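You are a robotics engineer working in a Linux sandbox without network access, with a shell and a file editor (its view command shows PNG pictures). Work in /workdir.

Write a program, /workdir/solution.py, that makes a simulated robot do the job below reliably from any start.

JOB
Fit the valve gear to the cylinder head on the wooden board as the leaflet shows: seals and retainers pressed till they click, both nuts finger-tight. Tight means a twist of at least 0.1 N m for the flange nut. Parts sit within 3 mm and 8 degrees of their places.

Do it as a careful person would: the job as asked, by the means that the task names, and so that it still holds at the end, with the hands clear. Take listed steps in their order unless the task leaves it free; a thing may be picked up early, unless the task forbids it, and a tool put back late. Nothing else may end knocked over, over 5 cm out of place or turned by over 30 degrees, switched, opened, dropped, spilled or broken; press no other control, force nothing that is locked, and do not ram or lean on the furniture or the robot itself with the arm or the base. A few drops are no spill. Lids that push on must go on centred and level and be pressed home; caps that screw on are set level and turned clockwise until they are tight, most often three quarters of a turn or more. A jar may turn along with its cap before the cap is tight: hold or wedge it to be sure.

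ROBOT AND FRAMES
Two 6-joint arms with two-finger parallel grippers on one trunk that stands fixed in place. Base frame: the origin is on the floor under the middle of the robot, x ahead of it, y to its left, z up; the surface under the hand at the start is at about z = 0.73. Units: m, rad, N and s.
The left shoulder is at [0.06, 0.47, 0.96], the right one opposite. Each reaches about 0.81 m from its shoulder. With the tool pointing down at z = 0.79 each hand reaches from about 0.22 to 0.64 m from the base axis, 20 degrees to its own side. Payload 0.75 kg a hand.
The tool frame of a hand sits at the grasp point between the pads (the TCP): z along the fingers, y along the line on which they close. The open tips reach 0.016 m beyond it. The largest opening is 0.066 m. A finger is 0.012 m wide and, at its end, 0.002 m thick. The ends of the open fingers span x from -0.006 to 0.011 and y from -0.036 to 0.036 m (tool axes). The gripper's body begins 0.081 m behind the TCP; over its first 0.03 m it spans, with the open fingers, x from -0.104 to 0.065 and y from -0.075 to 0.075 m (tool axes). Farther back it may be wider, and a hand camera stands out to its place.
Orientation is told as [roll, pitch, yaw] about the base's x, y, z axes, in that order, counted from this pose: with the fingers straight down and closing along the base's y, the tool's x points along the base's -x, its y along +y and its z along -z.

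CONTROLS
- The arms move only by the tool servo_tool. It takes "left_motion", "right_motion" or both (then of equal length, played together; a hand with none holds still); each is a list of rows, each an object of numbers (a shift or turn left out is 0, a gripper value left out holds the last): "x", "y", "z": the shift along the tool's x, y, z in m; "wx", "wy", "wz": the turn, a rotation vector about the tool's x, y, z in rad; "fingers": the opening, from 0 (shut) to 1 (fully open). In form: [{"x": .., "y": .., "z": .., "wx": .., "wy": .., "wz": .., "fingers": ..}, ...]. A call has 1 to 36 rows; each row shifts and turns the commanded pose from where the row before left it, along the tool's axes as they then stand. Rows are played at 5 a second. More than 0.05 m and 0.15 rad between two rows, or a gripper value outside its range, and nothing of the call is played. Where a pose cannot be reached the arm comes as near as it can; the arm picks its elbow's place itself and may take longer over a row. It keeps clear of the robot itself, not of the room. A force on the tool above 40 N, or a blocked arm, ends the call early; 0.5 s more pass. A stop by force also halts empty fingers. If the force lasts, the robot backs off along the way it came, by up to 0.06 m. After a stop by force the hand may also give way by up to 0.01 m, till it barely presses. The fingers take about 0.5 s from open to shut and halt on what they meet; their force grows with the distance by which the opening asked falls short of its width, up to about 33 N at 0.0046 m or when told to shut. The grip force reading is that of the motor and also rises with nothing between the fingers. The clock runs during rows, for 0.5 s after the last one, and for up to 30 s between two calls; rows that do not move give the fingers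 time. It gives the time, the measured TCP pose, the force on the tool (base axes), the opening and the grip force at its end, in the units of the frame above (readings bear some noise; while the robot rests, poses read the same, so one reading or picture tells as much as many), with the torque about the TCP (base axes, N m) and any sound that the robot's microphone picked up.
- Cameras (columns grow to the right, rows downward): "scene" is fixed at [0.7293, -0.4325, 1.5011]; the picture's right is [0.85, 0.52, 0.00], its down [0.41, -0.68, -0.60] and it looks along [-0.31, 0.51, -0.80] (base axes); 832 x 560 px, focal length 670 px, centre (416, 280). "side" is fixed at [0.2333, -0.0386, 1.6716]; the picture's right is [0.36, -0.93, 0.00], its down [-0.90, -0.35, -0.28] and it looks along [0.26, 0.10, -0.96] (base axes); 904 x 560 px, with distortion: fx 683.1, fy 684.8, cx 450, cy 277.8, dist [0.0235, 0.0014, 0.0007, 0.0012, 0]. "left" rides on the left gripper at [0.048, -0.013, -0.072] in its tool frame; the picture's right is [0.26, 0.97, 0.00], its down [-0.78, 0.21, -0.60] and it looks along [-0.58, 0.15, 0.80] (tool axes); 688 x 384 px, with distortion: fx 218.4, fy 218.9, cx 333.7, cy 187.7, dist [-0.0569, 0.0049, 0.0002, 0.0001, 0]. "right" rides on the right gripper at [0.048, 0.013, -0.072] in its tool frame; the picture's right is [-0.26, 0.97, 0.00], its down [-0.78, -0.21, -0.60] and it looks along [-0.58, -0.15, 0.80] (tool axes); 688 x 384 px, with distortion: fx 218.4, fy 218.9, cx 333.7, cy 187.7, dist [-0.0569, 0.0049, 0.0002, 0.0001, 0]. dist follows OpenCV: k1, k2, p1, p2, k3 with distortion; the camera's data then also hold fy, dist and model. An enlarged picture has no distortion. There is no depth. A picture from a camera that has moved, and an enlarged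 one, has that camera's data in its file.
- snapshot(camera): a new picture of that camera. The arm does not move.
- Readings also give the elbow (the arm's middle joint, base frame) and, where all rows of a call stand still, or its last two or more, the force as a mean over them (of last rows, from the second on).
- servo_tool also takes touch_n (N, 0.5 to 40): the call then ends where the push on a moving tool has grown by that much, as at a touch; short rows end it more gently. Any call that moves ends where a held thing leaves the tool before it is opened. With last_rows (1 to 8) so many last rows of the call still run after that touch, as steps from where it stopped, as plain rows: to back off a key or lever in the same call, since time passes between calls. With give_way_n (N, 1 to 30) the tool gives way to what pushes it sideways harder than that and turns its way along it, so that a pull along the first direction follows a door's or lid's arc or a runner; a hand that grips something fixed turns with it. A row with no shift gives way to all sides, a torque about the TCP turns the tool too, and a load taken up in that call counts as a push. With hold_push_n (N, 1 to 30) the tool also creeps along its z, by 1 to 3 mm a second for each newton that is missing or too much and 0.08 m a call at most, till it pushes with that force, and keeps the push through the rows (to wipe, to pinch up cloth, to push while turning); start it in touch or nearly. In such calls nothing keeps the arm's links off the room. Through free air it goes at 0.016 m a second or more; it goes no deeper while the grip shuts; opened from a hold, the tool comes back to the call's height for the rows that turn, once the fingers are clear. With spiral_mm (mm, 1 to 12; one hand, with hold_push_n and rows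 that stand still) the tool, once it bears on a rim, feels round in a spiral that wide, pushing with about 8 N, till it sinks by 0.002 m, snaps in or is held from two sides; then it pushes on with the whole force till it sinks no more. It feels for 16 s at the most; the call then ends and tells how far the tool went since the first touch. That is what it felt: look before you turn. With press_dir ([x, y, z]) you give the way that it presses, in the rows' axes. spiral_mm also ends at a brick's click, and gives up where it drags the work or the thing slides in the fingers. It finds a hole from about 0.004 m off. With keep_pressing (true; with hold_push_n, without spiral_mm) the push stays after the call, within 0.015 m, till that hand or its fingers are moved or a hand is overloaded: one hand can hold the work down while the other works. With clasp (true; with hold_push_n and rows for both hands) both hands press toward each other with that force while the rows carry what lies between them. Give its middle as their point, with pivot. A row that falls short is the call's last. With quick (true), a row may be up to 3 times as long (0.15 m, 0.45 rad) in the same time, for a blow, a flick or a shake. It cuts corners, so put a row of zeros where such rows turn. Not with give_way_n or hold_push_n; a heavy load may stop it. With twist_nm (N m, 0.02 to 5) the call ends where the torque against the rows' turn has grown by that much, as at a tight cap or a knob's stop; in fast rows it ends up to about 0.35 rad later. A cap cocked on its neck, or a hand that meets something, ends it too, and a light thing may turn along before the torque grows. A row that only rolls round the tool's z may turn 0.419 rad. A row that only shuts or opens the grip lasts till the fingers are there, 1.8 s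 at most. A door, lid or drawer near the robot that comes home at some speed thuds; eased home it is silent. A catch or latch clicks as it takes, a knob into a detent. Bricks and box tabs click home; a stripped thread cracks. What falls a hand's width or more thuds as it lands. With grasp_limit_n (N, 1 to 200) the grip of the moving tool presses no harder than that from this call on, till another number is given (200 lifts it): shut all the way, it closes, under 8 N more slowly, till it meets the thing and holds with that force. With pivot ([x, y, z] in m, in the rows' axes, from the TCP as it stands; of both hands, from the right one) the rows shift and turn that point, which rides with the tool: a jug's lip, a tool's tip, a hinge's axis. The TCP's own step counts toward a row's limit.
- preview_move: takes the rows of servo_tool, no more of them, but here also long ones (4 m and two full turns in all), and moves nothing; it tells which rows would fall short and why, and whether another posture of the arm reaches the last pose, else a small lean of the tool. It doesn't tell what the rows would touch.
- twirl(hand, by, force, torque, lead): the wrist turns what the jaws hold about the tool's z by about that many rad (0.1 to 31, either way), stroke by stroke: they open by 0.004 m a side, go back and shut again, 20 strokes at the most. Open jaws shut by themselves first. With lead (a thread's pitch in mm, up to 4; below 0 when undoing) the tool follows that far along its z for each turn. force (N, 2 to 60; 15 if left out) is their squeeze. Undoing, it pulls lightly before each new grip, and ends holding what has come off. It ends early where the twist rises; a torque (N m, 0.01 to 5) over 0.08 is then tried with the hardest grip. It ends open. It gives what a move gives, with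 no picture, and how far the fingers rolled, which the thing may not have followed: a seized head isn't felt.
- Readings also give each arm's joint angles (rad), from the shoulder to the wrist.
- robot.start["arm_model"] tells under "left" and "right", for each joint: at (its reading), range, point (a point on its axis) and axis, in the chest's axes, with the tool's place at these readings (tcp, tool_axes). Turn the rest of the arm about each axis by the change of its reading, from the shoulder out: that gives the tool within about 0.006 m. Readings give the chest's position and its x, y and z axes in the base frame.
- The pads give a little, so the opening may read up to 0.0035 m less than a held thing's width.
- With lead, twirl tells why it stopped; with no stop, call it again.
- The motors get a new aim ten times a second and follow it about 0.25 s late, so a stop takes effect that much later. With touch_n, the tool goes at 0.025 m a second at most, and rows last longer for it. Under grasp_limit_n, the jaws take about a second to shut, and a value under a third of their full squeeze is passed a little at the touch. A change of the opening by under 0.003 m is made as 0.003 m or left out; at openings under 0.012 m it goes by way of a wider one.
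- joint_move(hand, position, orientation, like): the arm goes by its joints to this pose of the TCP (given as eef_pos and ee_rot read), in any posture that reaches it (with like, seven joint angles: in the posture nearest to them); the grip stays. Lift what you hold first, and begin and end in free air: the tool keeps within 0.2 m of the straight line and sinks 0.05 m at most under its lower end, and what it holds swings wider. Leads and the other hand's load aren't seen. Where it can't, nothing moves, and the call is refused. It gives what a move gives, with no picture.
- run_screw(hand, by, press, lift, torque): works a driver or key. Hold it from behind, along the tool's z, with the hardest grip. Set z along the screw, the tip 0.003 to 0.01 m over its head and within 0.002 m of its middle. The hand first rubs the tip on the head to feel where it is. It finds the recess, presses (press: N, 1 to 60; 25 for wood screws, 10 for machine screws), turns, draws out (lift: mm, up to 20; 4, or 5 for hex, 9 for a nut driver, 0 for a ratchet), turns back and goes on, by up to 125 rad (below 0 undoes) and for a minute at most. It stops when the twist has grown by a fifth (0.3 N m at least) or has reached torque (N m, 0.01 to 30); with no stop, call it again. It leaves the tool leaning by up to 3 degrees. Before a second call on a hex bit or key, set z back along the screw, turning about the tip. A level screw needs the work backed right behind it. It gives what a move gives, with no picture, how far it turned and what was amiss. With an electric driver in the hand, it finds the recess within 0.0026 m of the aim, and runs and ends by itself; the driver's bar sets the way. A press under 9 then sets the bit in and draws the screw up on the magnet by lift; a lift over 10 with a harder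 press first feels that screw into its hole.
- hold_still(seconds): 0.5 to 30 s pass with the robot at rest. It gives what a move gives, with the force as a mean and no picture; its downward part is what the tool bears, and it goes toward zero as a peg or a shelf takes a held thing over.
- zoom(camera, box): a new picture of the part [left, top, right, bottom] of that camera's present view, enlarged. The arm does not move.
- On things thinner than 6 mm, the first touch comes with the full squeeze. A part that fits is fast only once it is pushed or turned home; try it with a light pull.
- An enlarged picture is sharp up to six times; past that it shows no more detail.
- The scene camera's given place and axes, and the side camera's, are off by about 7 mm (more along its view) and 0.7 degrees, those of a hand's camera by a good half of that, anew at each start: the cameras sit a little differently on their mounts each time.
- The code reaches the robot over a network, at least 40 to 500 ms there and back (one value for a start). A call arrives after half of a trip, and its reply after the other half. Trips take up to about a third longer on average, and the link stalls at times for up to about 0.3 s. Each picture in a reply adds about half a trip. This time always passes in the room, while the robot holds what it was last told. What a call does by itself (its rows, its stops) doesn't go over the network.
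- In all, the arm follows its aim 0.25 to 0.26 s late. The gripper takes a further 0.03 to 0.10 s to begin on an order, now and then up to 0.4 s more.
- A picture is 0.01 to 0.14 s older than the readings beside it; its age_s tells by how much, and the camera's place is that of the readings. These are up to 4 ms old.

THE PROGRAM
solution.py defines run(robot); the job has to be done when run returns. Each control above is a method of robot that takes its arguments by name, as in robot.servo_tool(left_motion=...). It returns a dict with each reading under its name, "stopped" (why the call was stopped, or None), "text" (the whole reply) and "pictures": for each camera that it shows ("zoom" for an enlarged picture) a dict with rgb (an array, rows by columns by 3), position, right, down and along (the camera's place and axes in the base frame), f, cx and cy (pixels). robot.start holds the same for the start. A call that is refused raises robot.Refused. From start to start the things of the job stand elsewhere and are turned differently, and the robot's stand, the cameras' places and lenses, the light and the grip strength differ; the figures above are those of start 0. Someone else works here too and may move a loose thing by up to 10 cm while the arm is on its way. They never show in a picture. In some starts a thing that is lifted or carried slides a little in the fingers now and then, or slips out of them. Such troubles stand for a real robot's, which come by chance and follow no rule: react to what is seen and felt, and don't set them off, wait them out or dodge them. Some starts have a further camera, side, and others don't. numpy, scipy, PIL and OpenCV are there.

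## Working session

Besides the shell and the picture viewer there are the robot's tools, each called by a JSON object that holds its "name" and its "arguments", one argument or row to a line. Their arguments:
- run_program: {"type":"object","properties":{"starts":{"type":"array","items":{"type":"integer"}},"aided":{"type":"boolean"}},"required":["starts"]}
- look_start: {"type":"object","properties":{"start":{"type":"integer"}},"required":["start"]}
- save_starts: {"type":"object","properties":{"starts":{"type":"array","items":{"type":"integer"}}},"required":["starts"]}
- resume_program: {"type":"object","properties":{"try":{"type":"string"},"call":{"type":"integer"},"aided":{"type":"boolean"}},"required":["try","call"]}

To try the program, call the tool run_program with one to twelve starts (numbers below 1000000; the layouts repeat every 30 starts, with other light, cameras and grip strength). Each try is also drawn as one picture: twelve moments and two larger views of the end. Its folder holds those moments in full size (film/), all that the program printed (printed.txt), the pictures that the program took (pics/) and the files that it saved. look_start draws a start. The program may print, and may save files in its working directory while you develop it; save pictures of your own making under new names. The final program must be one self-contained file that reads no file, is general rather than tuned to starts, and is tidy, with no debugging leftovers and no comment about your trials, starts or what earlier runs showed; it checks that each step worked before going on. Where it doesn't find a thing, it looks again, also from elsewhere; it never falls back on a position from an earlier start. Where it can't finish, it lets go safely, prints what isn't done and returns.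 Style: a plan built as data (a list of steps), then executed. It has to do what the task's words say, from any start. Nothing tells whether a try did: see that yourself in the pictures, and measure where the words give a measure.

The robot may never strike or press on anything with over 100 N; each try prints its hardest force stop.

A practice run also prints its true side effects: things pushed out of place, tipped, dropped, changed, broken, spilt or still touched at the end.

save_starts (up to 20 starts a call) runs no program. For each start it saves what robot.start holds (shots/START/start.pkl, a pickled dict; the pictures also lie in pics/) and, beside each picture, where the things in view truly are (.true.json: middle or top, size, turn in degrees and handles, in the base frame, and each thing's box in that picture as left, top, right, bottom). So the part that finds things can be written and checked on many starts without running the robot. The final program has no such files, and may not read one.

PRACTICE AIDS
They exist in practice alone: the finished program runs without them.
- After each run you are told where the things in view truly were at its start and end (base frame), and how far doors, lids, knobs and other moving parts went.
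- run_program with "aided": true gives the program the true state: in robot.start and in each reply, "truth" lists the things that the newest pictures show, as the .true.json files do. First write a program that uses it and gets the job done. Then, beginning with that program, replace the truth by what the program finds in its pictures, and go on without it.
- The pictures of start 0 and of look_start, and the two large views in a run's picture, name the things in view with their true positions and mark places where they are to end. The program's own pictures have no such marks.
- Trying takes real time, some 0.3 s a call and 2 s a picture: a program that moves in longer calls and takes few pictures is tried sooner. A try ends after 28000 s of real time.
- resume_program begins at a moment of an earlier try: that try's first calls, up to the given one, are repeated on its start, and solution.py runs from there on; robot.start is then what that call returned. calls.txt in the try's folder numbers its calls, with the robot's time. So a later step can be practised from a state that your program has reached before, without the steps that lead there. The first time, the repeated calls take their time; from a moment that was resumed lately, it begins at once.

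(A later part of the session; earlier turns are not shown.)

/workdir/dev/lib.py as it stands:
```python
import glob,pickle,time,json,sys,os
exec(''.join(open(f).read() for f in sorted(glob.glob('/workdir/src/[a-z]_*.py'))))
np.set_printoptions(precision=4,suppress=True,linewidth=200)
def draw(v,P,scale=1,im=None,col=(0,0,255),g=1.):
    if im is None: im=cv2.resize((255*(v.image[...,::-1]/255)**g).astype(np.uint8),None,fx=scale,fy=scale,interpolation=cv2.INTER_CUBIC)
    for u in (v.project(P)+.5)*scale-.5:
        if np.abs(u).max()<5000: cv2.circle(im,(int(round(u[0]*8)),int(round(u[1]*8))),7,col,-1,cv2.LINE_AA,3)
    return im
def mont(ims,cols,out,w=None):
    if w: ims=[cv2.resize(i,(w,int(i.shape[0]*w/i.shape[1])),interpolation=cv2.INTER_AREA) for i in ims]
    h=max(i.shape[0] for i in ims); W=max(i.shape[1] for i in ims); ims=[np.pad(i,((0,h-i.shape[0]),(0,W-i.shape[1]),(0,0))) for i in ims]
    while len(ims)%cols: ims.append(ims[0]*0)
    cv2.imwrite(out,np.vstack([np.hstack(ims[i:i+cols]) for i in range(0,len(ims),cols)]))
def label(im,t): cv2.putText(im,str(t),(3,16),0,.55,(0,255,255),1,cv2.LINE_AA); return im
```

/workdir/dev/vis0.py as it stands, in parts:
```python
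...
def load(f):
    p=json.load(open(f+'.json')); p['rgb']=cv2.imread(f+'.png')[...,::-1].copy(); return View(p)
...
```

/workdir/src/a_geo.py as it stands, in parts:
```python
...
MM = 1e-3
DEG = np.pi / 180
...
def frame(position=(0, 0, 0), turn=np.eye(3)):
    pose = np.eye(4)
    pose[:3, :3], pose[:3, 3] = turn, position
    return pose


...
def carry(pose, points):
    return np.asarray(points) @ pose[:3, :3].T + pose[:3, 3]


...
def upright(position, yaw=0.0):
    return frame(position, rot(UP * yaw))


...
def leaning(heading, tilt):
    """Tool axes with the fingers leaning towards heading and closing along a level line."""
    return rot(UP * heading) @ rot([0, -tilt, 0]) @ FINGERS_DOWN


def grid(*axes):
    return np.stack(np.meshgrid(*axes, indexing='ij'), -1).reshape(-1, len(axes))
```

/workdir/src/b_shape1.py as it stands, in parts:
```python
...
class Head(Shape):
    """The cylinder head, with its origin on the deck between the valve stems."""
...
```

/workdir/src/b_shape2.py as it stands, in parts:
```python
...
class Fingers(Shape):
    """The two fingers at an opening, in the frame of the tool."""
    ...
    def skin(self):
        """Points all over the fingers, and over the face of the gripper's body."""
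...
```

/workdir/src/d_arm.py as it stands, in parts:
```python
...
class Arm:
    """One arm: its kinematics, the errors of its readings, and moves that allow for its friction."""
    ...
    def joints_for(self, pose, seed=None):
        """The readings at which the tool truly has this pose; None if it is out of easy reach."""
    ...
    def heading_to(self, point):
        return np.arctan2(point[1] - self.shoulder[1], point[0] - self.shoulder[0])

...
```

```bash
cd /workdir; cat > dev/t21.py <<'E'
from lib import *
class R: pass
D=pickle.load(open('/workdir/runs/012_start12/log.pkl','rb')); rb=R(); rb.start=D['start']
A={h:Arm(rb,h) for h in('left','right')}
H=upright([.54,.015,.798]); head=Head()
def grasp(t,corner,ahead):
    Rm=leaning(0,t); return frame((np.array([-ahead,0,corner])-Rm@Fingers.CORNER)*MM,Rm)
def cyl_head():
    c=[(x,y,max(r0,r1),z1) for x,y,r0,z0,r1,z1 in head.cones]+[(x,y,2.2,4.6) for x,y,_ in (head.inner-1.78*head.inward)]
    c+=[(0,0,73,0)]+[(x,y,30,0) for x in(-33,33) for y in(-44,44)]
    c=np.array(c)*MM; c[:,:2]+=H[:2,3]; c[:,3]+=H[2,3]; return c
parts={}
for sg in(1,-1):
    for n,(x,y,r,z) in dict(seat=(.479,.112,.014,.755),seal=(.479,.16,.0063,.754),nut=(.479,.205,.009,.754),inner=(.536,.112,.0094,.776),outer=(.536,.165,.0135,.776),ret=(.597,.108,.0135,.7535)).items(): parts[n,sg]=(x,.015+sg*y,r,z)
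def clear(a,T,w,C):
    P=carry(T,np.vstack([Fingers(w).skin(),carry(a.mount,grid([-21,0,21],[-21,0,21],[-20,3])*MM)]))
    dr=np.hypot(P[:,None,0]-C[:,0],P[:,None,1]-C[:,1])-C[:,2]; dz=P[:,None,2]-C[:,3]
    return np.where((dr>0)&(dz>0),np.hypot(dr,dz),np.maximum(dr,dz)).min()
def table(a,P,zs,corner,ahead,w,C,heads,tilts=(20,25,30,35,40)):
    for t in tilts:
        row=[]
        for h in heads:
            Ts=[upright(P+[0,0,z],h*DEG)@grasp(t*DEG,corner,ahead) for z in zs]
            seed=np.array([a.heading_to(P),*a.home[1:3],0,.8,0]); qs=[]
            for T in Ts[::-1]:
                q=a.joints_for(T,seed); qs.append(q); seed=seed if q is None else q
            if any(q is None for q in qs): row.append('     -      '); continue
            row.append(f"{clear(a,Ts[0],w,C)*1e3:4.0f} {min(q[2] for q in qs):.1f} {min(q[4] for q in qs):.1f}"[:12].ljust(12))
        print(t,'|'.join(row))
CH=cyl_head()
for h,sg,st in(('left',1,24),('right',-1,-24)):
    a=A[h]; heads=-sg*np.array([-15,0,15,30,45,60,75,90,105]); print(h,heads)
    print('place seat'); table(a,H[:3,3]+[st*MM,0,0],(.008,.058),-4,2,.036,CH[:-5],heads,(25,30,35))
    print('place spring'); table(a,H[:3,3]+[st*MM,0,0],(.002,.058),18,2,.036,CH[:-5],heads,(25,30,35))
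    for n,corner,w,z0 in(('seat',-4,.04,.75),('seal',3,.025,.742),('inner',18,.03,.742),('ret',4,.04,.742)):
        gone=dict(seat=[],seal=['seat'],inner=['seat','seal'],ret=['seat','seal','inner','outer'])[n]+[n]
        C=np.vstack([CH]+[v for k,v in parts.items() if k[0] not in gone]); print('pick',n); table(a,np.r_[parts[n,sg][:2],z0],(0,.04),corner,2,w,C,heads,(25,30,35) if sg>0 else (25,30))
    print('nut'); table(a,H[:3,3]+[0,sg*.032,0],(.058,.08),4,2,.025,np.vstack([CH[:-5]]),-sg*np.array([-30,-15,0,15,45,75,90,105,120]),(20,25,30,35,40))
a=A['right']; print('carrier'); table(a,H[:3,3],(.04,.085),6,24,.03,CH[:-5],[90],(25,30,35,40)); table(a,np.array([.595,-.168,.742]),(0,.05),6,24,.03,np.vstack([CH,parts['nut',-1]]),[90],(25,30,35,40))
E
cd dev; python3 t21.py
```

```text
left [  15    0  -15  -30  -45  -60  -75  -90 -105]
place seat
25      -      |     -      |     -      |  -3 0.4 1.0|  -1 0.5 1.0|     -      |     -      |     -      |     -      
30      -      |     -      |  -5 0.6 1.0|  -3 0.7 0.8|  -1 0.8 0.8|  -0 0.7 0.9|  -0 0.4 1.1|     -      |     -      
35      -      |  -8 0.5 1.1|  -8 0.8 0.8|  -3 0.9 0.7|   0 0.9 0.6|  -1 0.9 0.7|  -2 0.7 0.9|     -      |     -      
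place spring
25      -      |     -      |     -      |     -      |  -1 0.4 1.0|     -      |     -      |     -      |     -      
30      -      |     -      |  -3 0.5 1.0|  -1 0.7 0.9|   3 0.7 0.8|   4 0.6 0.9|   4 0.3 1.1|     -      |     -      
35      -      |  -3 0.4 1.1|  -4 0.7 0.8|  -2 0.9 0.7|   2 0.9 0.6|   4 0.8 0.7|   3 0.6 0.9|     -      |     -      
pick seat
25    2 1.4 0.8|   7 1.5 0.6|  12 1.6 0.5|  12 1.6 0.4|  16 1.6 0.4|  20 1.6 0.5|  13 1.5 0.6|  11 1.4 0.8|   9 1.3 0.9
30    3 1.5 0.8|  10 1.6 0.6|  12 1.7 0.4|  11 1.7 0.3|  14 1.7 0.2|  20 1.7 0.4|  10 1.6 0.5|   7 1.5 0.7|   8 1.3 0.9
35    5 1.5 0.8|  13 1.6 0.6|  12 1.7 0.3|   9 1.8 0.1|  12 1.8 -0.|  17 1.7 0.3|  10 1.7 0.5|   3 1.5 0.7|   3 1.4 0.9
pick seal
25   17 1.6 0.7|  17 1.7 0.5|  14 1.7 0.4|  12 1.8 0.3|  13 1.8 0.3|  17 1.7 0.4|  17 1.7 0.6|  15 1.6 0.7|   9 1.5 0.9
30   18 1.6 0.7|  17 1.7 0.5|  13 1.8 0.3|  11 1.8 0.2|  12 1.8 0.2|  15 1.8 0.4|  17 1.7 0.5|  15 1.6 0.7|   9 1.5 0.9
35   19 1.7 0.7|  17 1.8 0.5|  13 1.9 0.3|   9 1.9 0.1|  10 1.9 0.1|  13 1.9 0.3|  16 1.8 0.5|  15 1.6 0.7|   9 1.5 0.9
pick inner
25   -1 1.2 0.9|   1 1.3 0.7|   8 1.3 0.6|   8 1.4 0.5|  10 1.4 0.5|  15 1.3 0.6|  20 1.2 0.8|  25 1.1 0.9|  20 0.9 1.1
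30   -3 1.2 0.8|  -1 1.3 0.7|   8 1.4 0.5|   7 1.5 0.4|   8 1.5 0.4|  13 1.4 0.5|  17 1.3 0.7|  22 1.2 0.9|  17 1.0 1.1
35   -6 1.3 0.8|  -0 1.4 0.6|   9 1.5 0.4|   6 1.6 0.2|   6 1.6 0.3|  10 1.5 0.4|  14 1.4 0.6|  18 1.2 0.9|  14 1.0 1.1
pick ret
25  -12 0.7 1.1| -11 0.9 0.9|  -5 1.0 0.7|  -1 1.0 0.7|   3 1.0 0.7|   9 0.9 0.8|   9 0.8 1.0|     -      |     -      
30  -15 0.8 1.0| -15 1.0 0.8|  -6 1.1 0.6|  -0 1.2 0.5|   7 1.1 0.6|  12 1.1 0.7|  18 0.9 0.9|     -      |     -      
35  -21 0.9 0.9| -17 1.1 0.7|  -5 1.2 0.5|   1 1.3 0.4|  10 1.2 0.4|  18 1.2 0.6|  23 1.0 0.8|     -      |     -      
nut
20      -      |     -      |   9 0.4 1.4|   9 0.6 1.2|   9 0.7 1.1|   9 0.5 1.3|     -      |     -      |     -      
25      -      |     -      |   9 0.6 1.2|   9 0.8 1.0|   9 0.9 0.9|   9 0.7 1.1|   9 0.5 1.3|     -      |     -      
30      -      |   9 0.5 1.3|   9 0.8 1.1|   9 1.0 0.9|   9 1.1 0.8|   9 0.9 1.0|   9 0.7 1.2|     -      |     -      
35      -      |   9 0.6 1.2|   9 0.9 1.0|   9 1.1 0.8|   9 1.2 0.6|   9 1.0 0.9|   9 0.8 1.1|     -      |     -      
40      -      |   9 0.7 1.2|   9 1.0 0.9|   9 1.2 0.7|   9 1.3 0.4|   9 1.1 0.8|   9 0.9 1.0|   9 0.5 1.4|     -      
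right [-15   0  15  30  45  60  75  90 105]
place seat
25      -      |     -      |   2 0.4 1.1|  -2 0.6 1.0|  -3 0.7 0.9|  -5 0.7 0.9|  -7 0.5 1.1|     -      |     -      
30      -      |     -      |   5 0.7 0.9|  -0 0.8 0.8|  -3 0.9 0.7|  -6 0.9 0.8|  -8 0.7 0.9|  -5 0.5 1.1|     -      
35      -      |  12 0.6 1.1|   7 0.9 0.8|   0 1.0 0.6|  -3 1.0 0.6|  -5 1.0 0.6|  -8 0.9 0.8|  -8 0.7 1.0|     -      
place spring
25      -      |     -      |   5 0.3 1.1|  -1 0.6 1.0|  -2 0.6 1.0|  -2 0.6 1.0|  -2 0.4 1.1|     -      |     -      
30      -      |     -      |   6 0.7 1.0|   2 0.8 0.8|  -1 0.9 0.8|  -2 0.8 0.8|  -2 0.7 0.9|  -3 0.4 1.2|     -      
35      -      |  12 0.5 1.1|   8 0.8 0.8|   4 1.0 0.7|  -2 1.0 0.6|  -3 1.0 0.6|  -2 0.9 0.8|  -3 0.6 1.0|     -      
pick seat
25    2 1.3 0.9|   7 1.4 0.7|  12 1.5 0.6|  12 1.5 0.5|  16 1.5 0.4|  20 1.5 0.5|  13 1.4 0.6|  11 1.3 0.8|   9 1.2 0.9
30    3 1.3 0.8|  10 1.5 0.6|  12 1.6 0.5|  11 1.6 0.3|  14 1.6 0.3|  20 1.6 0.4|  10 1.5 0.5|   7 1.4 0.7|   8 1.3 0.9
pick seal
25   17 1.5 0.7|  17 1.6 0.6|  14 1.6 0.4|  12 1.7 0.4|  13 1.7 0.4|  17 1.7 0.4|  17 1.6 0.6|  15 1.5 0.7|   9 1.4 0.9
30   18 1.5 0.7|  17 1.6 0.5|  13 1.7 0.4|  11 1.8 0.2|  12 1.8 0.2|  15 1.7 0.4|  17 1.6 0.5|  15 1.5 0.7|   9 1.4 0.9
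pick inner
25   -1 1.0 1.0|   1 1.1 0.8|   8 1.2 0.7|   8 1.3 0.6|  10 1.3 0.6|  15 1.2 0.7|  20 1.1 0.8|  25 1.0 1.0|  20 0.8 1.2
30   -3 1.1 0.9|  -1 1.2 0.7|   8 1.3 0.6|   7 1.4 0.4|   8 1.4 0.4|  13 1.3 0.5|  17 1.2 0.7|  22 1.1 0.9|  17 0.9 1.1
pick ret
25      -      | -11 0.7 1.0|  -5 0.8 0.8|  -1 0.9 0.8|   3 0.9 0.8|   9 0.8 0.9|     -      |     -      |     -      
30      -      | -15 0.8 0.9|  -6 1.0 0.7|  -0 1.0 0.6|   7 1.0 0.6|  12 0.9 0.7|  18 0.8 0.9|     -      |     -      
nut
20      -      |     -      |     -      |     -      |   9 0.3 1.3|     -      |     -      |     -      |     -      
25      -      |     -      |     -      |   9 0.5 1.2|   9 0.7 1.0|   9 0.5 1.2|     -      |     -      |     -      
30      -      |     -      |   9 0.5 1.2|   9 0.8 1.0|   9 0.9 0.8|   9 0.7 1.0|   9 0.3 1.3|     -      |     -      
35      -      |     -      |   9 0.7 1.1|   9 0.9 0.9|   9 1.1 0.7|   9 0.9 0.9|   9 0.6 1.2|     -      |     -      
40      -      |     -      |   9 0.8 1.0|   9 1.0 0.7|   9 1.2 0.5|   9 1.0 0.8|   9 0.7 1.1|     -      |     -      
carrier
25      -      
30      -      
35   10 0.5 1.2
40   10 0.7 1.1
25   78 0.9 1.1
30   79 0.9 1.1
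35   79 1.0 1.0
40   79 1.0 1.0
```

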